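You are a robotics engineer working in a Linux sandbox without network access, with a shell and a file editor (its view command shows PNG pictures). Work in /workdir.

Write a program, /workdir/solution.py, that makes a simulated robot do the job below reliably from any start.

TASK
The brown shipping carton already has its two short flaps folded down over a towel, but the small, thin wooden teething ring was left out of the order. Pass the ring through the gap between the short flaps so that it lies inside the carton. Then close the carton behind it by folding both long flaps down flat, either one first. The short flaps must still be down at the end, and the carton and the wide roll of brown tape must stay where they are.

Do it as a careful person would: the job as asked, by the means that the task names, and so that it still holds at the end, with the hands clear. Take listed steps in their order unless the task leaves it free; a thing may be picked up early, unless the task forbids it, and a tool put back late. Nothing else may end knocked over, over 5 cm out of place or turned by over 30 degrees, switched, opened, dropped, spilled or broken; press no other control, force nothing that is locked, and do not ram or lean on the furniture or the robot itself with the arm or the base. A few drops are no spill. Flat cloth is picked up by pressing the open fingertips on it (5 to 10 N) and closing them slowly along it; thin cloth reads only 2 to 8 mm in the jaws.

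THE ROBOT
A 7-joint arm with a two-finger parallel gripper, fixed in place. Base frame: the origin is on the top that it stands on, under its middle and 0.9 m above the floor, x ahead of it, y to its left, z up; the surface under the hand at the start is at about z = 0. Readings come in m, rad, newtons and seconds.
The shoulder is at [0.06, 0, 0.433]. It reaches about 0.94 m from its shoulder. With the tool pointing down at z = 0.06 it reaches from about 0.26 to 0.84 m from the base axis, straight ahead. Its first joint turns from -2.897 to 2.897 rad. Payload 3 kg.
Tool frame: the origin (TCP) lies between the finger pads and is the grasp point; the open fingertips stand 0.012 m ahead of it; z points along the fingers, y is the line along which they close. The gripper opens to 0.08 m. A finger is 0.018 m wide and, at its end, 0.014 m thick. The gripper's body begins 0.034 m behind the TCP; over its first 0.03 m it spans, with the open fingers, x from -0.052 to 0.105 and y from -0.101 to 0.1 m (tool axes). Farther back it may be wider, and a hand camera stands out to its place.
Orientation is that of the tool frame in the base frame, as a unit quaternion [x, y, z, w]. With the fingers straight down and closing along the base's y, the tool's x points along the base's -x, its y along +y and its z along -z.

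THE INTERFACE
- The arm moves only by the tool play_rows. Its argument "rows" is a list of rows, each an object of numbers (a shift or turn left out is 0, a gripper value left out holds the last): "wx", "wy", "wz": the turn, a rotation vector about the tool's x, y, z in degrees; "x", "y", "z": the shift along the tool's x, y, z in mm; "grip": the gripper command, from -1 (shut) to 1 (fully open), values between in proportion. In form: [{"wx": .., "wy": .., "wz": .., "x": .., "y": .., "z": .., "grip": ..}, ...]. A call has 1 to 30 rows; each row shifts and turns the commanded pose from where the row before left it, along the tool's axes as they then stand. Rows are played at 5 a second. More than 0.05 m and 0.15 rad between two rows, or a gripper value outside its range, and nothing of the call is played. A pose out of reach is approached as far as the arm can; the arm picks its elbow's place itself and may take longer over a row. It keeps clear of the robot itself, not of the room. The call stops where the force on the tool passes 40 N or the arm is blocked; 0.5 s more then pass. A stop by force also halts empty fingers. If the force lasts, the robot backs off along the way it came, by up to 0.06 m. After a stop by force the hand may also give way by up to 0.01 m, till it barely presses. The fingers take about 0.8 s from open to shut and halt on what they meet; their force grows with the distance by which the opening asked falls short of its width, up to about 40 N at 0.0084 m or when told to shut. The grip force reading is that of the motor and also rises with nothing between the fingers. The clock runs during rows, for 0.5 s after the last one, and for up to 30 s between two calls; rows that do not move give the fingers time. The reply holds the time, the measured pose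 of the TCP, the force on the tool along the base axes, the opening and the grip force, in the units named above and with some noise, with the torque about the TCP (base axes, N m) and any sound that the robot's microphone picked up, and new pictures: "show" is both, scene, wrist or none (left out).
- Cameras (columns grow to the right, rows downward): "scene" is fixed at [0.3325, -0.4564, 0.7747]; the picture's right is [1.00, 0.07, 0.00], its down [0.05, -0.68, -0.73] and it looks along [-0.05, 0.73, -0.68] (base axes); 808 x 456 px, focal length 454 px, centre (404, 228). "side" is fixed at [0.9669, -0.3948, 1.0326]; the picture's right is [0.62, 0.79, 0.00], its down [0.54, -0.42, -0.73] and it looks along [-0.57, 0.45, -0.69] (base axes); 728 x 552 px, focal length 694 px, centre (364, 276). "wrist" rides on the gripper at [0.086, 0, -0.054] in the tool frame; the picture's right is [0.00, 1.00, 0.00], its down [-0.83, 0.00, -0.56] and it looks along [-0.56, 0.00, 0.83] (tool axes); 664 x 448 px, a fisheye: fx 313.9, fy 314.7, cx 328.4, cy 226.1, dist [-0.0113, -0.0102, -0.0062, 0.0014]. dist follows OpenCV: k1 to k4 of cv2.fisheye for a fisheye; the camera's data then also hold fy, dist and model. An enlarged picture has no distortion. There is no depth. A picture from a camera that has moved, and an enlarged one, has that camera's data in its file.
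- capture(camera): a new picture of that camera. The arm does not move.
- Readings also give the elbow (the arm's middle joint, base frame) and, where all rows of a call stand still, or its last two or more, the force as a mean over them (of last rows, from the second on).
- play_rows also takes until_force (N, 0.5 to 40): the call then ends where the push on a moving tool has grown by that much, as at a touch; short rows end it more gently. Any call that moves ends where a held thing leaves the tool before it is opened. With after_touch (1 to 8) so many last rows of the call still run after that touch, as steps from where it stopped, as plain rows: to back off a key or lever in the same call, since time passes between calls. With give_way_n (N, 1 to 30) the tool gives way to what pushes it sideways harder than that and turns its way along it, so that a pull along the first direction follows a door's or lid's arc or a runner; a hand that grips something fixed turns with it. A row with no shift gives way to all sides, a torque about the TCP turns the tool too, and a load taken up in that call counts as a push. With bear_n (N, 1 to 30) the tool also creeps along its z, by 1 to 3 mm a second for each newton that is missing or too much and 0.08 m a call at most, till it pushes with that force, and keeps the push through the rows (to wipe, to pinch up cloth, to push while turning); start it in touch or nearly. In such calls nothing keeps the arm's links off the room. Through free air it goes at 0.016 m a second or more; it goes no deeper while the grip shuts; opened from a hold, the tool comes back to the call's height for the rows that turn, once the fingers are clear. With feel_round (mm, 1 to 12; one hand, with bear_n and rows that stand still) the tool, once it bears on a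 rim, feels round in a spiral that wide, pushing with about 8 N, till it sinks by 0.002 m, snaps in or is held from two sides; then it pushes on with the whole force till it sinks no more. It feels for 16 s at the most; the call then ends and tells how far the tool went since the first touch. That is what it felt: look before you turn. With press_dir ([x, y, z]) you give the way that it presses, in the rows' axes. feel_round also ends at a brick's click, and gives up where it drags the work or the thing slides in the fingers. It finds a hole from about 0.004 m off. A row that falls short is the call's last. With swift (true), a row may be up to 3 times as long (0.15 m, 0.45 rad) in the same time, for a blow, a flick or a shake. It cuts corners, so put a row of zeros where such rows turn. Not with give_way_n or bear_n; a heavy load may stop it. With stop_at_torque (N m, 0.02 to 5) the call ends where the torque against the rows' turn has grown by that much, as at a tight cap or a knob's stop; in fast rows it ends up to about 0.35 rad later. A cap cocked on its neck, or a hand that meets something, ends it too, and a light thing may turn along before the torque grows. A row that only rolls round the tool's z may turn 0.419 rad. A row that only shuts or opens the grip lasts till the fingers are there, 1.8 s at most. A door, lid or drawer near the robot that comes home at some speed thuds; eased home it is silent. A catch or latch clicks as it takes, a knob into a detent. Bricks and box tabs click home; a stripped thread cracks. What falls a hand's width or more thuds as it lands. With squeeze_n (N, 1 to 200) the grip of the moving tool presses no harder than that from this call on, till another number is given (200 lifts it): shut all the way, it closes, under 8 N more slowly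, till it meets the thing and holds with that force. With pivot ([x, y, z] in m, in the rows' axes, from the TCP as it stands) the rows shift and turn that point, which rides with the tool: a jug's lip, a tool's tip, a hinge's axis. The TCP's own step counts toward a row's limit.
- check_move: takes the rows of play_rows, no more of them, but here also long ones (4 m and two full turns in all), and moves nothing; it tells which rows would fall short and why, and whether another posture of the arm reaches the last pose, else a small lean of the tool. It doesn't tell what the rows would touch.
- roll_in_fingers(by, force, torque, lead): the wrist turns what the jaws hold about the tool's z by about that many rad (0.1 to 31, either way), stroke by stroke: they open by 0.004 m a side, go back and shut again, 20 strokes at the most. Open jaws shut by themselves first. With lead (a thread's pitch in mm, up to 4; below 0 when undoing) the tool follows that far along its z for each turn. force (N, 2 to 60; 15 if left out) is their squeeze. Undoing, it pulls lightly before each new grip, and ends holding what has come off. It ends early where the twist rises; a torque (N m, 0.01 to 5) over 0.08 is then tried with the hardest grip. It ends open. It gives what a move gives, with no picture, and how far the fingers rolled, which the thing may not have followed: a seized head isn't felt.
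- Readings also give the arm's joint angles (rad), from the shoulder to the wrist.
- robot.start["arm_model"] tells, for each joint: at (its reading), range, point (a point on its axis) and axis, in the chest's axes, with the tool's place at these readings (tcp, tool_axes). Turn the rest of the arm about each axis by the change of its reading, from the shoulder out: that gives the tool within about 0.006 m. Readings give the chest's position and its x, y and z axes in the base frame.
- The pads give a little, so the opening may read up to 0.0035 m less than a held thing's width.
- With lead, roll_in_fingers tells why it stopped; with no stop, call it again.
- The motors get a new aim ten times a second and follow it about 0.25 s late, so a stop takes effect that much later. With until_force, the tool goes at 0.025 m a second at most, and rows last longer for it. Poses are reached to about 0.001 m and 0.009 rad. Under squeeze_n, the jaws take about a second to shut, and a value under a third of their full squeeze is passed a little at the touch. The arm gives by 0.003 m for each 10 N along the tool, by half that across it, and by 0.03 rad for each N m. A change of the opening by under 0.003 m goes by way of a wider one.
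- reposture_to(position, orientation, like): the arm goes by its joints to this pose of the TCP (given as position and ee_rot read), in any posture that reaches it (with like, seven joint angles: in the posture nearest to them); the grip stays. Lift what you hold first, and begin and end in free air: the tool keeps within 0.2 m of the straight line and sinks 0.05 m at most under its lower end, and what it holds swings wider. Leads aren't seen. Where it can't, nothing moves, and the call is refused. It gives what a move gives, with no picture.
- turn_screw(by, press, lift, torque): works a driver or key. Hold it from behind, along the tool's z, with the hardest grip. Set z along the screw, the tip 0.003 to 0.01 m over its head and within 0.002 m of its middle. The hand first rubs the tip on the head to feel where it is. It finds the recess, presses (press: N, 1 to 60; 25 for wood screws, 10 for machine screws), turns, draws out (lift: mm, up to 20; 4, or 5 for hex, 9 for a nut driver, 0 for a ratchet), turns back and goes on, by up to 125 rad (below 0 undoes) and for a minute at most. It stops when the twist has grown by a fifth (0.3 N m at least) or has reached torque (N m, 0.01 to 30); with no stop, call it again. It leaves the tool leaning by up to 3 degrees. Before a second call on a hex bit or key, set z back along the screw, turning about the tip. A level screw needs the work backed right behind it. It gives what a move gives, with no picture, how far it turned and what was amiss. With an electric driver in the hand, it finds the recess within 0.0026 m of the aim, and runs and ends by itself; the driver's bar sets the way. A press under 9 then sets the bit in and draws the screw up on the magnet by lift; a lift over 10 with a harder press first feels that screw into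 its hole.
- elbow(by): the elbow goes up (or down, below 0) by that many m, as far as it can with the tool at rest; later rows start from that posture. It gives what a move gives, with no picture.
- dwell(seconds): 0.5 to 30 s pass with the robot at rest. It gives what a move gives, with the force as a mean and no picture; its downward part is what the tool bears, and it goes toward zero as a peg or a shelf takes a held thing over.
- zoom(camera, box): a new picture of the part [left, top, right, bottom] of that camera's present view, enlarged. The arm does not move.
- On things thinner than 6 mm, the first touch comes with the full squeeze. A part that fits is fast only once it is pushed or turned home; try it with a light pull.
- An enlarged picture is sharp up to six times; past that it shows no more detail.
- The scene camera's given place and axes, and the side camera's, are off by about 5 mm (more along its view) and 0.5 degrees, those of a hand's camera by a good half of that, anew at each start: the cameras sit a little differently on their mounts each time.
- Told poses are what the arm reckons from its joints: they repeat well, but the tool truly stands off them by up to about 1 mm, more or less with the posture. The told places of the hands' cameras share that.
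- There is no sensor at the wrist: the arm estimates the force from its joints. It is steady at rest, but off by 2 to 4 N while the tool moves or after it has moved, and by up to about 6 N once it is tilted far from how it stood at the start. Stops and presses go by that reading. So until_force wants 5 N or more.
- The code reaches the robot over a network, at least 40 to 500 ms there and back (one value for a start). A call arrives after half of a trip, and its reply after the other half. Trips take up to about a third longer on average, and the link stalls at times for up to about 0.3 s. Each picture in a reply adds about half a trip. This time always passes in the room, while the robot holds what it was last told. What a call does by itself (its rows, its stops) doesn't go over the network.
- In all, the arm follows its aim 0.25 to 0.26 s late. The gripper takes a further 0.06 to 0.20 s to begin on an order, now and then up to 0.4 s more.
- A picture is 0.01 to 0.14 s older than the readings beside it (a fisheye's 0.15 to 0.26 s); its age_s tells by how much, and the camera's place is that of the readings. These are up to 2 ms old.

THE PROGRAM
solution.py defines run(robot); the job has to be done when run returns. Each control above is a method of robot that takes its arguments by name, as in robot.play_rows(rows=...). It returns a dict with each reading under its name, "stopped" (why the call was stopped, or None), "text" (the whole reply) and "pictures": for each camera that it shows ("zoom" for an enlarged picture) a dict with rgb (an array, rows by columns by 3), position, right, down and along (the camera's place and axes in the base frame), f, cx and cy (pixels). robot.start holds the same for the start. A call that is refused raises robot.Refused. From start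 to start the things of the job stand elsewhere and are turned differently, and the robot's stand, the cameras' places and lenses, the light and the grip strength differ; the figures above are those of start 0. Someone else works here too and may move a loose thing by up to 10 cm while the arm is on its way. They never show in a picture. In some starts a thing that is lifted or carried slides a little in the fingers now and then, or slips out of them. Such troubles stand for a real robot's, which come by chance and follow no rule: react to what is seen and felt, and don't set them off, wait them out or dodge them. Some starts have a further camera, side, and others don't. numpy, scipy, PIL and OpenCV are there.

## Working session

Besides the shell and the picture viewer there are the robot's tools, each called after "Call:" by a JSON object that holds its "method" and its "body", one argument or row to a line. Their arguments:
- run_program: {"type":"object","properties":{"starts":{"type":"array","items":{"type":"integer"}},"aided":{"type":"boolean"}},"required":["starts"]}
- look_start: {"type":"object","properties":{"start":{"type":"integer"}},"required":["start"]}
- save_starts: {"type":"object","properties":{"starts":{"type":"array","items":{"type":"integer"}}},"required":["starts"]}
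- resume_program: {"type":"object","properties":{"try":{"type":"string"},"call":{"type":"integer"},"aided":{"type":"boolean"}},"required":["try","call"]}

Start 0 reads:
time_s: 0.0
position: [0.0084, 0.4056, 0.4351]
ee_rot: [-0.002, 1.0, 0.002, 0.001]
force: [0.0, 0.0, 0.0]
torque: [0.0, 0.0, 0.0]
opening: 0.08
gripper_force: 0.0
joint angles: [1.077, -0.51, 0.569, 2.492, 0.297, 1.105, 1.447]
elbow: [-0.023, -0.061, 0.7431]
chest position: [0.0, 0.0, 0.433]
chest axes: [[1.0, 0.0002, 0.0], [-0.0002, 1.0, 0.0], [0.0, 0.0, 1.0]]
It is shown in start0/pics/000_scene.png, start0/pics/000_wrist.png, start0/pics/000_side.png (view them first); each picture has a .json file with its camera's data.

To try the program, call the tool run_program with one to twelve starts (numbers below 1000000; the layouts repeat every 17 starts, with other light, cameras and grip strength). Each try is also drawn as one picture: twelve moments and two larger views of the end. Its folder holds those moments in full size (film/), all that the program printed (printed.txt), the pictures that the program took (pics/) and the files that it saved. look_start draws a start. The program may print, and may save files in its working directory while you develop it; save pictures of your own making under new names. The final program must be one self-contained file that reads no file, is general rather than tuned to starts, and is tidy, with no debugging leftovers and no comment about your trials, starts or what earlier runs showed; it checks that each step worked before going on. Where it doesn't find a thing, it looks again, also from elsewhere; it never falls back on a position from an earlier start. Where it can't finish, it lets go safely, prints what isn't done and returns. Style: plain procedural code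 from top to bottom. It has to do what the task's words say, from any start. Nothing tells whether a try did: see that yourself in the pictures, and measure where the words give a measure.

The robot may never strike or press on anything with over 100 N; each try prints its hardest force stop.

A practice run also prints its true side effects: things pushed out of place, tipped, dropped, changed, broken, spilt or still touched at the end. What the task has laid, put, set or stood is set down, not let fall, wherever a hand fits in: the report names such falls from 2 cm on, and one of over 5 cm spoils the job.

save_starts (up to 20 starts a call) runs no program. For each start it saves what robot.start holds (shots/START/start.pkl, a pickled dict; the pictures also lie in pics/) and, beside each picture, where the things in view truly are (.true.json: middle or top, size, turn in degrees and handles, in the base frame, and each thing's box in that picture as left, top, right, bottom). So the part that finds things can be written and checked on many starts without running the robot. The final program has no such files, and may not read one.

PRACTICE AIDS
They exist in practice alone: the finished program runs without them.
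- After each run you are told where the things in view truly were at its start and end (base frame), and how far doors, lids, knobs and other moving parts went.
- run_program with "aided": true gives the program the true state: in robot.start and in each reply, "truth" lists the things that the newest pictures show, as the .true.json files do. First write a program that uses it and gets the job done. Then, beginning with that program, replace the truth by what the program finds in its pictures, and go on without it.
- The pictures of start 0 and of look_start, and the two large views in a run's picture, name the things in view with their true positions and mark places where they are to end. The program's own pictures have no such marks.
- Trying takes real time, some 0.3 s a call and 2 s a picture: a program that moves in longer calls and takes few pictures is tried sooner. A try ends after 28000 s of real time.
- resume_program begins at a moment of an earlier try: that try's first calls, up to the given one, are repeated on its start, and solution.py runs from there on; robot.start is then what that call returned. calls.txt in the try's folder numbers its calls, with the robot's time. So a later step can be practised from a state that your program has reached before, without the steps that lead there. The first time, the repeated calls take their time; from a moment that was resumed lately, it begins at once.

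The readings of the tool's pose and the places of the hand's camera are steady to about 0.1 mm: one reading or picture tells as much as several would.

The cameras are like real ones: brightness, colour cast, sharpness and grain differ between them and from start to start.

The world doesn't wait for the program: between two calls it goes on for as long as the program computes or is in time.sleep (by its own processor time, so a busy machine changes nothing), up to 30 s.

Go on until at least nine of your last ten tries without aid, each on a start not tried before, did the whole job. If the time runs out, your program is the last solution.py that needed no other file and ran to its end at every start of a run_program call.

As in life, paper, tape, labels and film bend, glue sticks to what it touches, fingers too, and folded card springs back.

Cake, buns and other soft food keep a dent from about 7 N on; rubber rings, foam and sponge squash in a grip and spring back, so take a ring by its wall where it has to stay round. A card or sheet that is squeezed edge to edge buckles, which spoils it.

```bash
cd /workdir; ls -laR . | head -50; cat start0/pics/*.json
```

```text
.:
total 16
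drwxr-xr-x  4 agent agent 4096 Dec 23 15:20 .
drwxr-xr-x 22 root  root  4096 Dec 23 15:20 ..
drwxr-xr-x  2 agent agent 4096 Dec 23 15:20 pics
drwxr-xr-x  3 agent agent 4096 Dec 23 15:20 start0

./pics:
total 8
drwxr-xr-x 2 agent agent 4096 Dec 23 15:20 .
drwxr-xr-x 4 agent agent 4096 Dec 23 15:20 ..

./start0:
total 12
drwxr-xr-x 3 agent agent 4096 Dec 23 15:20 .
drwxr-xr-x 4 agent agent 4096 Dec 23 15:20 ..
drwxr-xr-x 2 agent agent 4096 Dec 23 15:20 pics

./start0/pics:
total 1452
drwxr-xr-x 2 agent agent   4096 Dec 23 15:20 .
drwxr-xr-x 3 agent agent   4096 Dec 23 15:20 ..
-rw-r--r-- 1 agent agent    198 Jan  1  1970 000_scene.json
-rw-r--r-- 1 agent agent 562356 Jan  1  1970 000_scene.png
-rw-r--r-- 1 agent agent    197 Jan  1  1970 000_side.json
-rw-r--r-- 1 agent agent 495433 Jan  1  1970 000_side.png
-rw-r--r-- 1 agent agent    274 Jan  1  1970 000_wrist.json
-rw-r--r-- 1 agent agent 405247 Jan  1  1970 000_wrist.png
{"position": [0.3325, -0.4564, 0.7747], "right": [0.9975, 0.0709, 0.0], "down": [0.0484, -0.6807, -0.7309], "along": [-0.0518, 0.7291, -0.6824], "f": 454.3, "cx": 404.0, "cy": 228.0, "age_s": 0.033}{"position": [0.9669, -0.3948, 1.0326], "right": [0.6162, 0.7876, 0.0], "down": [0.5401, -0.4226, -0.7278], "along": [-0.5732, 0.4485, -0.6858], "f": 693.8, "cx": 364.0, "cy": 276.0, "age_s": 0.05}{"position": [-0.0787, 0.4046, 0.4897], "right": [-0.0043, 1.0, 0.0047], "down": [0.8266, 0.0009, 0.5628], "along": [0.5628, 0.0062, -0.8266], "f": 313.9, "cx": 328.4, "cy": 226.1, "fy": 314.7, "dist": [-0.0113, -0.0102, -0.0062, 0.0014], "model": "fisheye", "age_s": 0.163}
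```

View /workdir/start0/pics/000_scene.png

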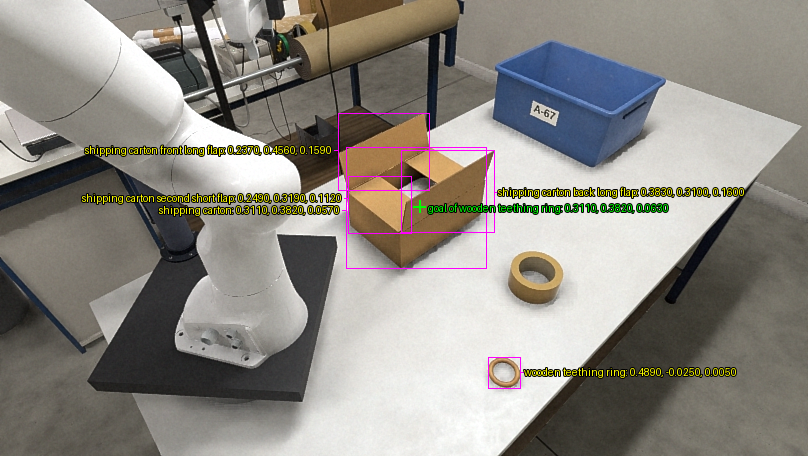

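View /workdir/start0/pics/000_wrist.png

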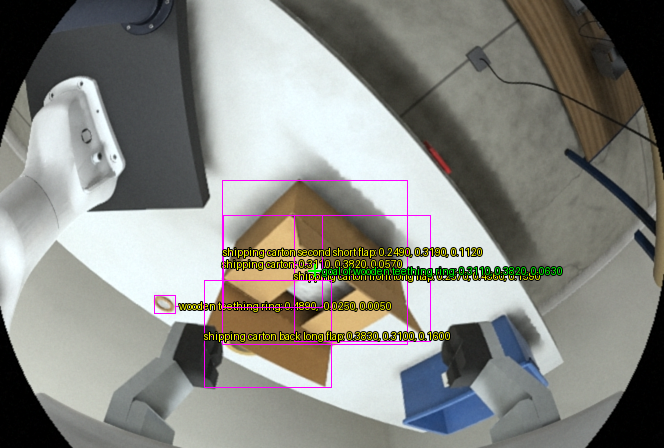

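View /workdir/start0/pics/000_side.png

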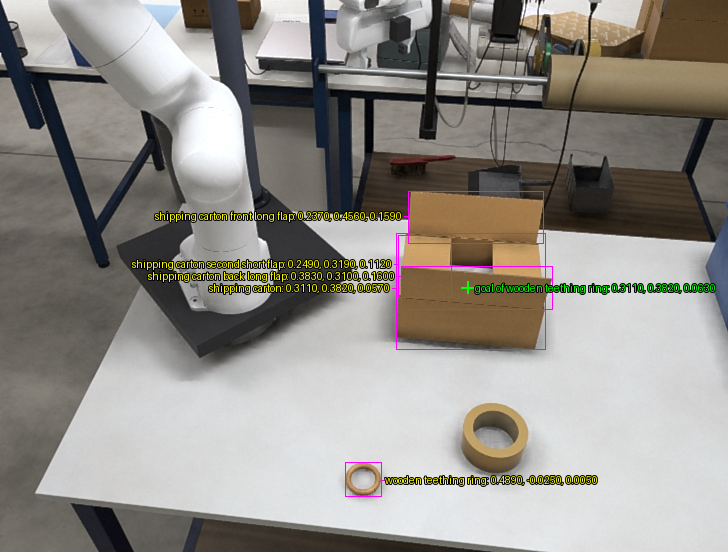

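Call:
{"method": "save_starts", "body": {
  "starts": [0,1,2,3,4,5,6,7,8,9,10,11,12,13,14,15,16]
}}

```text
shots/0: start.pkl, pics/000_scene.true.json, pics/000_wrist.true.json, pics/000_side.true.json
shots/1: start.pkl, pics/000_scene.true.json, pics/000_wrist.true.json, pics/000_side.true.json
shots/2: start.pkl, pics/000_scene.true.json, pics/000_wrist.true.json, pics/000_side.true.json
shots/3: start.pkl, pics/000_scene.true.json, pics/000_wrist.true.json, pics/000_side.true.json
shots/4: start.pkl, pics/000_scene.true.json, pics/000_wrist.true.json, pics/000_side.true.json
shots/5: start.pkl, pics/000_scene.true.json, pics/000_wrist.true.json, pics/000_side.true.json
shots/6: start.pkl, pics/000_scene.true.json, pics/000_wrist.true.json, pics/000_side.true.json
shots/7: start.pkl, pics/000_scene.true.json, pics/000_wrist.true.json, pics/000_side.true.json
shots/8: start.pkl, pics/000_scene.true.json, pics/000_wrist.true.json, pics/000_side.true.json
shots/9: start.pkl, pics/000_scene.true.json, pics/000_wrist.true.json, pics/000_side.true.json
shots/10: start.pkl, pics/000_scene.true.json, pics/000_wrist.true.json, pics/000_side.true.json
shots/11: start.pkl, pics/000_scene.true.json, pics/000_wrist.true.json, pics/000_side.true.json
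shots/12: start.pkl, pics/000_scene.true.json, pics/000_wrist.true.json, pics/000_side.true.json
shots/13: start.pkl, pics/000_scene.true.json, pics/000_wrist.true.json, pics/000_side.true.json
shots/14: start.pkl, pics/000_scene.true.json, pics/000_wrist.true.json, pics/000_side.true.json
shots/15: start.pkl, pics/000_scene.true.json, pics/000_wrist.true.json, pics/000_side.true.json
shots/16: start.pkl, pics/000_scene.true.json, pics/000_wrist.true.json, pics/000_side.true.json
```

```bash
cd /workdir; ls shots/0 shots/0/pics; cat shots/0/pics/*.true.json; python3 -c "
import pickle
d=pickle.load(open('shots/0/start.pkl','rb'))
for k,v in d.items():
    if k=='pictures':
        for c,p in v.items(): print(c,{a:(b if a!='rgb' else b.shape) for a,b in p.items()})
    else: print(k,v)
"; nproc; free -g; python3 -V; pip list 2>/dev/null
```

```text
shots/0:
pics
start.pkl

shots/0/pics:
000_scene.json
000_scene.png
000_scene.true.json
000_side.json
000_side.png
000_side.true.json
000_wrist.json
000_wrist.png
000_wrist.true.json
{"time_s": 0.0, "things": [{"name": "wooden teething ring", "centre": [0.489, -0.025, 0.005], "size": [0.063, 0.063, 0.014], "yaw": 3.0, "tilt": 0, "foot_top_z": [-0.002, 0.012], "box": [488, 357, 520, 388]}, {"name": "shipping carton", "centre": [0.311, 0.382, 0.057], "size": [0.27, 0.19, 0.113], "yaw": -135.0, "tilt": 0, "foot_top_z": [0.0, 0.113], "box": [346, 147, 486, 268]}, {"name": "shipping carton front long flap", "centre": [0.237, 0.456, 0.159], "handles": [[0.23, 0.463, 0.198]], "moves": "turns", "axis": [-0.71, -0.71, 0.0], "pivot": [0.245, 0.448, 0.115], "now": 104.0, "shut_open": [0.0, 165.0], "box": [338, 113, 429, 190]}, {"name": "shipping carton back long flap", "centre": [0.383, 0.31, 0.16], "handles": [[0.388, 0.305, 0.199]], "moves":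 "turns", "axis": [0.71, 0.71, 0.0], "pivot": [0.377, 0.316, 0.115], "now": 100.0, "shut_open": [0.0, 165.0], "box": [401, 150, 494, 232]}, {"name": "shipping carton second short flap", "centre": [0.249, 0.319, 0.112], "handles": [[0.277, 0.348, 0.112]], "moves": "turns", "axis": [0.71, -0.71, 0.0], "pivot": [0.217, 0.287, 0.112], "now": -0.0, "shut_open": [0.0, 165.0], "box": [348, 176, 411, 233]}]}{"time_s": 0.0, "things": [{"name": "wooden teething ring", "centre": [0.489, -0.025, 0.005], "size": [0.063, 0.063, 0.014], "yaw": 3.0, "tilt": 0, "foot_top_z": [-0.002, 0.012], "box": [345, 462, 381, 496]}, {"name": "shipping carton", "centre": [0.311, 0.382, 0.057], "size": [0.27, 0.19, 0.113], "yaw": -135.0, "tilt": 0, "foot_top_z": [0.0, 0.113], "box": [396, 233, 545, 349]}, {"name": "shipping carton front long flap", "centre": [0.237, 0.456, 0.159], "handles": [[0.23, 0.463, 0.198]], "moves": "turns", "axis": [-0.71, -0.71, 0.0], "pivot": [0.245, 0.448, 0.115], "now": 104.0, "shut_open": [0.0, 165.0], "box": [408, 191, 543, 243]}, {"name": "shipping carton back long flap", "centre": [0.383, 0.31, 0.16], "handles": [[0.388, 0.305, 0.199]], "moves": "turns", "axis": [0.71, 0.71, 0.0], "pivot": [0.377, 0.316, 0.115], "now": 100.0, "shut_open": [0.0, 165.0], "box": [401, 266, 552, 309]}, {"name": "shipping carton second short flap", "centre": [0.249, 0.319, 0.112], "handles": [[0.277, 0.348, 0.112]], "moves": "turns", "axis": [0.71, -0.71, 0.0], "pivot": [0.217, 0.287, 0.112], "now": -0.0, "shut_open": [0.0, 165.0], "box": [398, 235, 451, 297]}]}{"time_s": 0.0, "things": [{"name": "wooden teething ring", "centre": [0.489, -0.025, 0.005], "size": [0.063, 0.063, 0.014], "yaw": 3.0, "tilt": 0, "foot_top_z": [-0.002, 0.012], "box": [154, 295, 175, 313]}, {"name": "shipping carton",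 "centre": [0.311, 0.382, 0.057], "size": [0.27, 0.19, 0.113], "yaw": -135.0, "tilt": 0, "foot_top_z": [0.0, 0.113], "box": [222, 180, 407, 344]}, {"name": "shipping carton front long flap", "centre": [0.237, 0.456, 0.159], "handles": [[0.23, 0.463, 0.198]], "moves": "turns", "axis": [-0.71, -0.71, 0.0], "pivot": [0.245, 0.448, 0.115], "now": 104.0, "shut_open": [0.0, 165.0], "box": [294, 215, 430, 341]}, {"name": "shipping carton back long flap", "centre": [0.383, 0.31, 0.16], "handles": [[0.388, 0.305, 0.199]], "moves": "turns", "axis": [0.71, 0.71, 0.0], "pivot": [0.377, 0.316, 0.115], "now": 100.0, "shut_open": [0.0, 165.0], "box": [204, 280, 331, 387]}, {"name": "shipping carton second short flap", "centre": [0.249, 0.319, 0.112], "handles": [[0.277, 0.348, 0.112]], "moves": "turns", "axis": [0.71, -0.71, 0.0], "pivot": [0.217, 0.287, 0.112], "now": -0.0, "shut_open": [0.0, 165.0], "box": [223, 215, 322, 307]}]}stopped None
text time_s: 0.0
position: [0.0084, 0.4056, 0.4351]
ee_rot: [-0.002, 1.0, 0.002, 0.001]
force: [0.0, 0.0, 0.0]
torque: [0.0, 0.0, 0.0]
opening: 0.08
gripper_force: 0.0
joint angles: [1.077, -0.51, 0.569, 2.492, 0.297, 1.105, 1.447]
elbow: [-0.023, -0.061, 0.7431]
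chest position: [0.0, 0.0, 0.433]
chest axes: [[1.0, 0.0002, 0.0], [-0.0002, 1.0, 0.0], [0.0, 0.0, 1.0]]
time_s 0.0
position [0.0084, 0.4056, 0.4351]
ee_rot [-0.002, 1.0, 0.002, 0.001]
force [0.0, 0.0, 0.0]
torque [0.0, 0.0, 0.0]
opening 0.08
gripper_force 0.0
joint angles [1.077, -0.51, 0.569, 2.492, 0.297, 1.105, 1.447]
elbow [-0.023, -0.061, 0.7431]
chest position [0.0, 0.0, 0.433]
chest axes [[1.0, 0.0002, 0.0], [-0.0002, 1.0, 0.0], [0.0, 0.0, 1.0]]
scene {'position': array([ 0.3325, -0.4564,  0.7747]), 'right': array([0.9975, 0.0709, 0.    ]), 'down': array([ 0.0484, -0.6807, -0.7309]), 'along': array([-0.0518,  0.7291, -0.6824]), 'f': 454.3, 'cx': 404.0, 'cy': 228.0, 'age_s': 0.033, 'rgb': (456, 808, 3)}
wrist {'position': array([-0.0787,  0.4046,  0.4897]), 'right': array([-0.0043,  1.    ,  0.0047]), 'down': array([0.8266, 0.0009, 0.5628]), 'along': array([ 0.5628,  0.0062, -0.8266]), 'f': 313.9, 'cx': 328.4, 'cy': 226.1, 'fy': 314.7, 'dist': array([-0.0113, -0.0102, -0.0062,  0.0014]), 'model': 'fisheye', 'age_s': 0.163, 'rgb': (448, 664, 3)}
side {'position': array([ 0.9669, -0.3948,  1.0326]), 'right': array([0.6162, 0.7876, 0.    ]), 'down': array([ 0.5401, -0.4226, -0.7278]), 'along': array([-0.5732,  0.4485, -0.6858]), 'f': 693.8, 'cx': 364.0, 'cy': 276.0, 'age_s': 0.05, 'rgb': (552, 728, 3)}
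arm_model {'at': [1.07774, -0.50999, 0.5695, 2.49181, 0.29688, 1.10444, 1.44758], 'range': [[-2.86234, 2.86234], [-1.72788, 1.72788], [-2.86234, 2.86234], [0.10472, 3.03687], [-2.86234, 2.86234], [-0.57596, 3.12414], [-3.64774, 2.07694]], 'point': [[0.06, 0.0, 0.0], [0.06, 0.0, 0.0], [-0.013, -0.1359, 0.2758], [-0.0235, -0.0614, 0.3097], [-0.0022, 0.3176, 0.209], [-0.0022, 0.3176, 0.209], [0.0084, 0.4054, 0.1023]], 'axis': [[0.0, 0.0, 1.0], [-0.8809, 0.4733, 0.0], [-0.2311, -0.43, 0.8728], [-0.9646, -0.0159, -0.2632], [0.1071, 0.8885, -0.4462], [-0.9929, 0.119, -0.0014], [0.0019, 0.0037, -1.0]], 'slides': [False, False, False, False, False, False, False], 'tcp': [0.0086, 0.4057, 0.0023], 'tool_axes': [[-1.0, -0.0039, -0.0019], [-0.0039, 1.0, 0.0037], [0.0019, 0.0037, -1.0]]}
2
               total        used        free      shared  buff/cache   available
Mem:               3           0           3           0           0           3
Swap:              0           0           0
Python 3.13.15
```

```bash
cd /workdir; python3 -c "
import pickle,json,glob
import numpy as np
for s in range(17):
    d=pickle.load(open(f'shots/{s}/start.pkl','rb'))
    print('==',s,d['position'],d['ee_rot'],list(d['pictures']), np.round(d['pictures']['scene']['position'],2), d['pictures']['scene']['f'],d['pictures']['scene']['rgb'].shape, d['pictures']['wrist'].get('model'), d['pictures']['wrist']['f'],d['chest position'])
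    seen={}
    for f in glob.glob(f'shots/{s}/pics/*.true.json'):
        for t in json.load(open(f))['things']: seen[t['name']]=t
    for n,t in sorted(seen.items()):
        print('   ',n,{k:v for k,v in t.items() if k not in('name','box','moves','shut_open','tilt')})
"
python3 -c "
from PIL import Image
for cam in ['scene','side','wrist']:
  ims=[Image.open(f'shots/{s}/pics/000_{cam}.png') for s in range(17)]
  for part in range(2):
    sub=ims[part*9:part*9+9]
    W,H=660,400
    o=Image.new('RGB',(W*3,H*3))
    for i,im in enumerate(sub):
        im=im.copy(); im.thumbnail((W,H)); o.paste(im,((i%3)*W,(i//3)*H))
    o.save(f'/tmp/m_{cam}{part}.png')
"
```

```text
== 0 [0.0084, 0.4056, 0.4351] [-0.002, 1.0, 0.002, 0.001] ['scene', 'wrist', 'side'] [ 0.33 -0.46  0.77] 454.3 (456, 808, 3) fisheye 313.9 [0.0, 0.0, 0.433]
    shipping carton {'centre': [0.311, 0.382, 0.057], 'size': [0.27, 0.19, 0.113], 'yaw': -135.0, 'foot_top_z': [0.0, 0.113]}
    shipping carton back long flap {'centre': [0.383, 0.31, 0.16], 'handles': [[0.388, 0.305, 0.199]], 'axis': [0.71, 0.71, 0.0], 'pivot': [0.377, 0.316, 0.115], 'now': 100.0}
    shipping carton front long flap {'centre': [0.237, 0.456, 0.159], 'handles': [[0.23, 0.463, 0.198]], 'axis': [-0.71, -0.71, 0.0], 'pivot': [0.245, 0.448, 0.115], 'now': 104.0}
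    shipping carton second short flap {'centre': [0.249, 0.319, 0.112], 'handles': [[0.277, 0.348, 0.112]], 'axis': [0.71, -0.71, 0.0], 'pivot': [0.217, 0.287, 0.112], 'now': -0.0}
    wooden teething ring {'centre': [0.489, -0.025, 0.005], 'size': [0.063, 0.063, 0.014], 'yaw': 3.0, 'foot_top_z': [-0.002, 0.012]}
== 1 [0.1251, 0.5329, 0.3927] [0.001, 1.0, 0.0, 0.001] ['scene', 'wrist', 'side'] [0.98 0.01 1.17] 626.4 (456, 808, 3) fisheye 313.9 [0.0001, -0.0001, 0.433]
    shipping carton {'centre': [0.579, 0.508, 0.057], 'size': [0.27, 0.19, 0.113], 'yaw': -135.0, 'foot_top_z': [0.0, 0.113]}
    shipping carton back long flap {'centre': [0.651, 0.437, 0.16], 'handles': [[0.656, 0.432, 0.199]], 'axis': [0.71, 0.71, 0.0], 'pivot': [0.645, 0.442, 0.115], 'now': 100.0}
    shipping carton front long flap {'centre': [0.505, 0.582, 0.159], 'handles': [[0.498, 0.589, 0.198]], 'axis': [-0.71, -0.71, 0.0], 'pivot': [0.513, 0.575, 0.115], 'now': 104.0}
    wooden teething ring {'centre': [0.629, 0.291, 0.005], 'size': [0.063, 0.063, 0.014], 'yaw': 132.0, 'foot_top_z': [-0.002, 0.012]}
== 2 [0.0276, 0.5511, 0.4115] [0.0, 1.0, 0.0, 0.0] ['scene', 'wrist', 'side'] [ 0.57 -0.04  0.74] 534.3 (456, 808, 3) fisheye 313.9 [0.0, 0.0001, 0.4329]
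    folded hand towel {'centre': [0.239, 0.522, 0.033], 'size': [0.238, 0.176, 0.055], 'yaw': -135.0, 'foot_top_z': [0.005, 0.06]}
    shipping carton {'centre': [0.239, 0.522, 0.057], 'size': [0.27, 0.19, 0.113], 'yaw': -135.0, 'foot_top_z': [0.0, 0.113]}
    shipping carton back long flap {'centre': [0.311, 0.45, 0.16], 'handles': [[0.315, 0.445, 0.199]], 'axis': [0.71, 0.71, 0.0], 'pivot': [0.305, 0.456, 0.115], 'now': 100.0}
    shipping carton first short flap {'centre': [0.301, 0.584, 0.112], 'handles': [[0.273, 0.556, 0.112]], 'axis': [-0.71, 0.71, 0.0], 'pivot': [0.333, 0.616, 0.112], 'now': -0.0}
    shipping carton front long flap {'centre': [0.165, 0.596, 0.159], 'handles': [[0.158, 0.603, 0.198]], 'axis': [-0.71, -0.71, 0.0], 'pivot': [0.173, 0.588, 0.115], 'now': 104.0}
    shipping carton second short flap {'centre': [0.176, 0.459, 0.112], 'handles': [[0.205, 0.488, 0.112]], 'axis': [0.71, -0.71, 0.0], 'pivot': [0.145, 0.427, 0.112], 'now': -0.0}
    wooden teething ring {'centre': [0.257, 0.296, 0.005], 'size': [0.063, 0.063, 0.014], 'yaw': -110.0, 'foot_top_z': [-0.002, 0.012]}
== 3 [0.4772, 0.0896, 0.3821] [-0.002, 1.0, 0.0, 0.001] ['scene', 'wrist', 'side'] [1.12 0.37 0.6 ] 626.4 (456, 808, 3) fisheye 313.9 [0.0001, -0.0001, 0.4329]
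    shipping carton {'centre': [0.466, 0.466, 0.057], 'size': [0.27, 0.19, 0.113], 'yaw': -135.0, 'foot_top_z': [0.0, 0.113]}
    shipping carton back long flap {'centre': [0.538, 0.394, 0.16], 'handles': [[0.543, 0.389, 0.199]], 'axis': [0.71, 0.71, 0.0], 'pivot': [0.532, 0.4, 0.115], 'now': 100.0}
    shipping carton front long flap {'centre': [0.392, 0.54, 0.159], 'handles': [[0.385, 0.547, 0.198]], 'axis': [-0.71, -0.71, 0.0], 'pivot': [0.4, 0.532, 0.115], 'now': 104.0}
    shipping carton second short flap {'centre': [0.404, 0.404, 0.112], 'handles': [[0.432, 0.432, 0.112]], 'axis': [0.71, -0.71, 0.0], 'pivot': [0.372, 0.372, 0.112], 'now': -0.0}
    wooden teething ring {'centre': [0.48, 0.258, 0.005], 'size': [0.063, 0.063, 0.014], 'yaw': -130.0, 'foot_top_z': [-0.002, 0.012]}
== 4 [0.4797, -0.0729, 0.3637] [0.0, 1.0, 0.0, 0.0] ['scene', 'wrist', 'side'] [0.95 0.24 0.81] 626.4 (456, 808, 3) fisheye 313.9 [-0.0, -0.0001, 0.433]
    shipping carton {'centre': [0.438, 0.34, 0.057], 'size': [0.27, 0.19, 0.113], 'yaw': -135.0, 'foot_top_z': [0.0, 0.113]}
    shipping carton back long flap {'centre': [0.509, 0.269, 0.16], 'handles': [[0.514, 0.264, 0.199]], 'axis': [0.71, 0.71, 0.0], 'pivot': [0.504, 0.274, 0.115], 'now': 100.0}
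    shipping carton front long flap {'centre': [0.364, 0.414, 0.159], 'handles': [[0.357, 0.421, 0.198]], 'axis': [-0.71, -0.71, 0.0], 'pivot': [0.372, 0.406, 0.115], 'now': 104.0}
    shipping carton second short flap {'centre': [0.375, 0.278, 0.112], 'handles': [[0.403, 0.306, 0.112]], 'axis': [0.71, -0.71, 0.0], 'pivot': [0.343, 0.246, 0.112], 'now': -0.0}
    wooden teething ring {'centre': [0.45, 0.132, 0.005], 'size': [0.063, 0.063, 0.014], 'yaw': 119.0, 'foot_top_z': [-0.002, 0.012]}
== 5 [0.33, 0.4365, 0.4251] [0.0, 1.0, 0.0, 0.0] ['scene', 'wrist', 'side'] [ 0.66 -0.2   0.9 ] 587.3 (456, 808, 3) fisheye 313.9 [-0.0001, 0.0001, 0.433]
    folded hand towel {'centre': [0.317, 0.247, 0.033], 'size': [0.238, 0.176, 0.055], 'yaw': -135.0, 'foot_top_z': [0.005, 0.06]}
    shipping carton {'centre': [0.317, 0.247, 0.057], 'size': [0.27, 0.19, 0.113], 'yaw': -135.0, 'foot_top_z': [0.0, 0.113]}
    shipping carton back long flap {'centre': [0.389, 0.175, 0.16], 'handles': [[0.394, 0.17, 0.199]], 'axis': [0.71, 0.71, 0.0], 'pivot': [0.384, 0.181, 0.115], 'now': 100.0}
    shipping carton first short flap {'centre': [0.38, 0.309, 0.112], 'handles': [[0.352, 0.281, 0.112]], 'axis': [-0.71, 0.71, 0.0], 'pivot': [0.412, 0.341, 0.112], 'now': -0.0}
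    shipping carton front long flap {'centre': [0.244, 0.321, 0.159], 'handles': [[0.237, 0.327, 0.198]], 'axis': [-0.71, -0.71, 0.0], 'pivot': [0.251, 0.313, 0.115], 'now': 104.0}
    shipping carton second short flap {'centre': [0.255, 0.184, 0.112], 'handles': [[0.283, 0.212, 0.112]], 'axis': [0.71, -0.71, 0.0], 'pivot': [0.223, 0.152, 0.112], 'now': -0.0}
    wooden teething ring {'centre': [0.355, -0.028, 0.005], 'size': [0.063, 0.063, 0.014], 'yaw': 150.0, 'foot_top_z': [-0.002, 0.012]}
== 6 [0.4729, 0.0388, 0.4281] [0.0, 1.0, -0.001, 0.001] ['scene', 'wrist', 'side'] [-0.03  0.64  1.18] 626.4 (456, 808, 3) fisheye 313.9 [0.0001, -0.0, 0.4331]
    shipping carton {'centre': [0.499, 0.429, 0.057], 'size': [0.27, 0.19, 0.113], 'yaw': -135.0, 'foot_top_z': [0.0, 0.113]}
    shipping carton back long flap {'centre': [0.571, 0.357, 0.16], 'handles': [[0.576, 0.352, 0.199]], 'axis': [0.71, 0.71, 0.0], 'pivot': [0.565, 0.363, 0.115], 'now': 100.0}
    shipping carton front long flap {'centre': [0.425, 0.502, 0.159], 'handles': [[0.418, 0.509, 0.198]], 'axis': [-0.71, -0.71, 0.0], 'pivot': [0.433, 0.495, 0.115], 'now': 104.0}
    wooden teething ring {'centre': [0.692, 0.038, 0.005], 'size': [0.063, 0.063, 0.014], 'yaw': 83.0, 'foot_top_z': [-0.002, 0.012]}
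== 7 [0.4675, 0.2044, 0.3897] [0.001, 1.0, 0.0, -0.001] ['scene', 'wrist', 'side'] [ 0.77 -0.18  0.77] 545.8 (456, 808, 3) fisheye 313.9 [-0.0, 0.0, 0.433]
    folded hand towel {'centre': [0.484, 0.364, 0.033], 'size': [0.238, 0.176, 0.055], 'yaw': -135.0, 'foot_top_z': [0.005, 0.06]}
    shipping carton {'centre': [0.484, 0.364, 0.057], 'size': [0.27, 0.19, 0.113], 'yaw': -135.0, 'foot_top_z': [0.0, 0.113]}
    shipping carton back long flap {'centre': [0.556, 0.293, 0.16], 'handles': [[0.561, 0.288, 0.199]], 'axis': [0.71, 0.71, 0.0], 'pivot': [0.55, 0.298, 0.115], 'now': 100.0}
    shipping carton first short flap {'centre': [0.547, 0.427, 0.112], 'handles': [[0.519, 0.399, 0.112]], 'axis': [-0.71, 0.71, 0.0], 'pivot': [0.579, 0.459, 0.112], 'now': -0.0}
    shipping carton front long flap {'centre': [0.41, 0.438, 0.159], 'handles': [[0.404, 0.445, 0.198]], 'axis': [-0.71, -0.71, 0.0], 'pivot': [0.418, 0.43, 0.115], 'now': 104.0}
    shipping carton second short flap {'centre': [0.422, 0.302, 0.112], 'handles': [[0.45, 0.33, 0.112]], 'axis': [0.71, -0.71, 0.0], 'pivot': [0.39, 0.27, 0.112], 'now': -0.0}
    wooden teething ring {'centre': [0.549, 0.148, 0.005], 'size': [0.063, 0.063, 0.014], 'yaw': 137.0, 'foot_top_z': [-0.002, 0.012]}
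== 8 [0.4852, -0.0037, 0.3419] [0.0, 1.0, 0.0, 0.0] ['scene', 'wrist', 'side'] [0.06 0.78 0.79] 619.4 (456, 808, 3) fisheye 313.9 [0.0002, -0.0, 0.433]
    shipping carton {'centre': [0.471, 0.542, 0.057], 'size': [0.27, 0.19, 0.113], 'yaw': -135.0, 'foot_top_z': [0.0, 0.113]}
    shipping carton back long flap {'centre': [0.543, 0.47, 0.16], 'handles': [[0.547, 0.465, 0.199]], 'axis': [0.71, 0.71, 0.0], 'pivot': [0.537, 0.476, 0.115], 'now': 100.0}
    shipping carton front long flap {'centre': [0.397, 0.615, 0.159], 'handles': [[0.39, 0.622, 0.198]], 'axis': [-0.71, -0.71, 0.0], 'pivot': [0.405, 0.608, 0.115], 'now': 104.0}
    wooden teething ring {'centre': [0.626, 0.168, 0.005], 'size': [0.063, 0.063, 0.014], 'yaw': -155.0, 'foot_top_z': [-0.002, 0.012]}
== 9 [0.4833, -0.0403, 0.3926] [0.0, 1.0, 0.0, -0.001] ['scene', 'wrist', 'side'] [-0.15  0.65  0.65] 626.4 (456, 808, 3) fisheye 313.9 [0.0001, 0.0, 0.433]
    parcel tape roll {'centre': [0.614, 0.161, 0.024], 'size': [0.108, 0.108, 0.048], 'yaw': -135.0, 'foot_top_z': [0.0, 0.048]}
    shipping carton {'centre': [0.352, 0.352, 0.057], 'size': [0.27, 0.19, 0.113], 'yaw': -135.0, 'foot_top_z': [0.0, 0.113]}
    shipping carton back long flap {'centre': [0.424, 0.281, 0.16], 'handles': [[0.429, 0.276, 0.199]], 'axis': [0.71, 0.71, 0.0], 'pivot': [0.418, 0.286, 0.115], 'now': 100.0}
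    shipping carton front long flap {'centre': [0.278, 0.426, 0.159], 'handles': [[0.271, 0.433, 0.198]], 'axis': [-0.71, -0.71, 0.0], 'pivot': [0.286, 0.418, 0.115], 'now': 104.0}
    wooden teething ring {'centre': [0.479, 0.011, 0.005], 'size': [0.063, 0.063, 0.014], 'yaw': -31.0, 'foot_top_z': [-0.002, 0.012]}
== 10 [0.5141, 0.0707, 0.3293] [0.002, 1.0, 0.0, -0.002] ['scene', 'wrist', 'side'] [ 0.86 -0.11  0.75] 607.7 (456, 808, 3) fisheye 313.9 [-0.0002, 0.0001, 0.4329]
    shipping carton {'centre': [0.47, 0.541, 0.057], 'size': [0.27, 0.19, 0.113], 'yaw': -135.0, 'foot_top_z': [0.0, 0.113]}
    shipping carton back long flap {'centre': [0.542, 0.469, 0.16], 'handles': [[0.547, 0.464, 0.199]], 'axis': [0.71, 0.71, 0.0], 'pivot': [0.536, 0.475, 0.115], 'now': 100.0}
    shipping carton front long flap {'centre': [0.396, 0.615, 0.159], 'handles': [[0.39, 0.622, 0.198]], 'axis': [-0.71, -0.71, 0.0], 'pivot': [0.404, 0.607, 0.115], 'now': 104.0}
    wooden teething ring {'centre': [0.509, 0.311, 0.005], 'size': [0.063, 0.063, 0.014], 'yaw': 145.0, 'foot_top_z': [-0.002, 0.012]}
== 11 [0.1824, 0.3573, 0.3691] [0.0, 1.0, 0.0, 0.0] ['scene', 'wrist', 'side'] [ 0.42 -0.36  0.74] 516.3 (456, 808, 3) fisheye 313.9 [-0.0, 0.0, 0.4328]
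    folded hand towel {'centre': [0.327, 0.327, 0.033], 'size': [0.238, 0.176, 0.055], 'yaw': -135.0, 'foot_top_z': [0.005, 0.06]}
    shipping carton {'centre': [0.327, 0.327, 0.057], 'size': [0.27, 0.19, 0.113], 'yaw': -135.0, 'foot_top_z': [0.0, 0.113]}
    shipping carton back long flap {'centre': [0.399, 0.256, 0.16], 'handles': [[0.404, 0.251, 0.199]], 'axis': [0.71, 0.71, 0.0], 'pivot': [0.393, 0.261, 0.115], 'now': 100.0}
    shipping carton first short flap {'centre': [0.39, 0.39, 0.112], 'handles': [[0.362, 0.362, 0.112]], 'axis': [-0.71, 0.71, 0.0], 'pivot': [0.422, 0.422, 0.112], 'now': -0.0}
    shipping carton front long flap {'centre': [0.253, 0.401, 0.159], 'handles': [[0.247, 0.408, 0.198]], 'axis': [-0.71, -0.71, 0.0], 'pivot': [0.261, 0.394, 0.115], 'now': 104.0}
    shipping carton second short flap {'centre': [0.265, 0.265, 0.112], 'handles': [[0.293, 0.293, 0.112]], 'axis': [0.71, -0.71, 0.0], 'pivot': [0.233, 0.233, 0.112], 'now': -0.0}
    wooden teething ring {'centre': [0.38, 0.094, 0.005], 'size': [0.063, 0.063, 0.014], 'yaw': 173.0, 'foot_top_z': [-0.002, 0.012]}
== 12 [0.0118, 0.5542, 0.4157] [-0.001, 1.0, 0.0, 0.0] ['scene', 'wrist', 'side'] [0.76 0.78 0.95] 594.0 (456, 808, 3) fisheye 313.9 [-0.0001, -0.0, 0.4328]
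    shipping carton {'centre': [0.447, 0.518, 0.057], 'size': [0.27, 0.19, 0.113], 'yaw': -135.0, 'foot_top_z': [0.0, 0.113]}
    shipping carton back long flap {'centre': [0.518, 0.446, 0.16], 'handles': [[0.523, 0.441, 0.199]], 'axis': [0.71, 0.71, 0.0], 'pivot': [0.513, 0.452, 0.115], 'now': 100.0}
    shipping carton front long flap {'centre': [0.373, 0.592, 0.159], 'handles': [[0.366, 0.598, 0.198]], 'axis': [-0.71, -0.71, 0.0], 'pivot': [0.381, 0.584, 0.115], 'now': 104.0}
    wooden teething ring {'centre': [0.629, 0.181, 0.005], 'size': [0.063, 0.063, 0.014], 'yaw': 160.0, 'foot_top_z': [-0.002, 0.012]}
== 13 [0.3031, 0.3786, 0.3526] [0.0, 1.0, 0.0, 0.0] ['scene', 'wrist', 'side'] [1.   0.41 0.75] 624.7 (456, 808, 3) fisheye 313.9 [0.0, -0.0, 0.4329]
    folded hand towel {'centre': [0.405, 0.373, 0.033], 'size': [0.238, 0.176, 0.055], 'yaw': -135.0, 'foot_top_z': [0.005, 0.06]}
    shipping carton {'centre': [0.405, 0.373, 0.057], 'size': [0.27, 0.19, 0.113], 'yaw': -135.0, 'foot_top_z': [0.0, 0.113]}
    shipping carton back long flap {'centre': [0.477, 0.301, 0.16], 'handles': [[0.482, 0.296, 0.199]], 'axis': [0.71, 0.71, 0.0], 'pivot': [0.471, 0.307, 0.115], 'now': 100.0}
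    shipping carton first short flap {'centre': [0.468, 0.435, 0.112], 'handles': [[0.439, 0.407, 0.112]], 'axis': [-0.71, 0.71, 0.0], 'pivot': [0.499, 0.467, 0.112], 'now': -0.0}
    shipping carton front long flap {'centre': [0.331, 0.447, 0.159], 'handles': [[0.324, 0.453, 0.198]], 'axis': [-0.71, -0.71, 0.0], 'pivot': [0.339, 0.439, 0.115], 'now': 104.0}
    shipping carton second short flap {'centre': [0.343, 0.31, 0.112], 'handles': [[0.371, 0.338, 0.112]], 'axis': [0.71, -0.71, 0.0], 'pivot': [0.311, 0.278, 0.112], 'now': -0.0}
    wooden teething ring {'centre': [0.573, 0.048, 0.005], 'size': [0.063, 0.063, 0.014], 'yaw': -154.0, 'foot_top_z': [-0.002, 0.012]}
== 14 [0.4223, 0.1634, 0.406] [0.0, 1.0, 0.0, 0.0] ['scene', 'wrist', 'side'] [-0.13  0.5   0.7 ] 626.4 (456, 808, 3) fisheye 313.9 [0.0001, 0.0003, 0.4331]
    shipping carton {'centre': [0.505, 0.506, 0.057], 'size': [0.27, 0.19, 0.113], 'yaw': -135.0, 'foot_top_z': [0.0, 0.113]}
    shipping carton back long flap {'centre': [0.577, 0.434, 0.16], 'handles': [[0.582, 0.429, 0.199]], 'axis': [0.71, 0.71, 0.0], 'pivot': [0.572, 0.44, 0.115], 'now': 100.0}
    shipping carton front long flap {'centre': [0.432, 0.58, 0.159], 'handles': [[0.425, 0.586, 0.198]], 'axis': [-0.71, -0.71, 0.0], 'pivot': [0.439, 0.572, 0.115], 'now': 104.0}
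    shipping carton second short flap {'centre': [0.443, 0.443, 0.112], 'handles': [[0.471, 0.471, 0.112]], 'axis': [0.71, -0.71, 0.0], 'pivot': [0.411, 0.411, 0.112], 'now': -0.0}
    wooden teething ring {'centre': [0.561, 0.254, 0.005], 'size': [0.063, 0.063, 0.014], 'yaw': -73.0, 'foot_top_z': [-0.002, 0.012]}
== 15 [0.4044, 0.1477, 0.3705] [0.0, 1.0, 0.0, -0.001] ['scene', 'wrist', 'side'] [-0.24  0.56  0.67] 626.4 (456, 808, 3) fisheye 313.9 [-0.0, -0.0, 0.4329]
    parcel tape roll {'centre': [0.639, 0.28, 0.024], 'size': [0.108, 0.108, 0.048], 'yaw': -135.0, 'foot_top_z': [0.0, 0.048]}
    shipping carton {'centre': [0.378, 0.471, 0.057], 'size': [0.27, 0.19, 0.113], 'yaw': -135.0, 'foot_top_z': [0.0, 0.113]}
    shipping carton back long flap {'centre': [0.449, 0.399, 0.16], 'handles': [[0.454, 0.394, 0.199]], 'axis': [0.71, 0.71, 0.0], 'pivot': [0.444, 0.405, 0.115], 'now': 100.0}
    shipping carton front long flap {'centre': [0.304, 0.545, 0.159], 'handles': [[0.297, 0.552, 0.198]], 'axis': [-0.71, -0.71, 0.0], 'pivot': [0.311, 0.537, 0.115], 'now': 104.0}
    shipping carton second short flap {'centre': [0.315, 0.409, 0.112], 'handles': [[0.343, 0.437, 0.112]], 'axis': [0.71, -0.71, 0.0], 'pivot': [0.283, 0.377, 0.112], 'now': -0.0}
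    wooden teething ring {'centre': [0.566, 0.086, 0.005], 'size': [0.063, 0.063, 0.014], 'yaw': 131.0, 'foot_top_z': [-0.002, 0.012]}
== 16 [0.2223, 0.3075, 0.3928] [0.002, 1.0, 0.0, 0.0] ['scene', 'wrist', 'side'] [ 0.57 -0.34  0.85] 460.2 (456, 808, 3) fisheye 313.9 [0.0, 0.0, 0.433]
    folded hand towel {'centre': [0.478, 0.371, 0.033], 'size': [0.238, 0.176, 0.055], 'yaw': -135.0, 'foot_top_z': [0.005, 0.06]}
    shipping carton {'centre': [0.478, 0.371, 0.057], 'size': [0.27, 0.19, 0.113], 'yaw': -135.0, 'foot_top_z': [0.0, 0.113]}
    shipping carton back long flap {'centre': [0.55, 0.299, 0.16], 'handles': [[0.554, 0.294, 0.199]], 'axis': [0.71, 0.71, 0.0], 'pivot': [0.544, 0.305, 0.115], 'now': 100.0}
    shipping carton first short flap {'centre': [0.54, 0.433, 0.112], 'handles': [[0.512, 0.405, 0.112]], 'axis': [-0.71, 0.71, 0.0], 'pivot': [0.572, 0.465, 0.112], 'now': -0.0}
    shipping carton front long flap {'centre': [0.404, 0.444, 0.159], 'handles': [[0.397, 0.451, 0.198]], 'axis': [-0.71, -0.71, 0.0], 'pivot': [0.412, 0.437, 0.115], 'now': 104.0}
    shipping carton second short flap {'centre': [0.415, 0.308, 0.112], 'handles': [[0.444, 0.336, 0.112]], 'axis': [0.71, -0.71, 0.0], 'pivot': [0.384, 0.276, 0.112], 'now': -0.0}
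    wooden teething ring {'centre': [0.651, -0.005, 0.005], 'size': [0.063, 0.063, 0.014], 'yaw': -43.0, 'foot_top_z': [-0.002, 0.012]}
```

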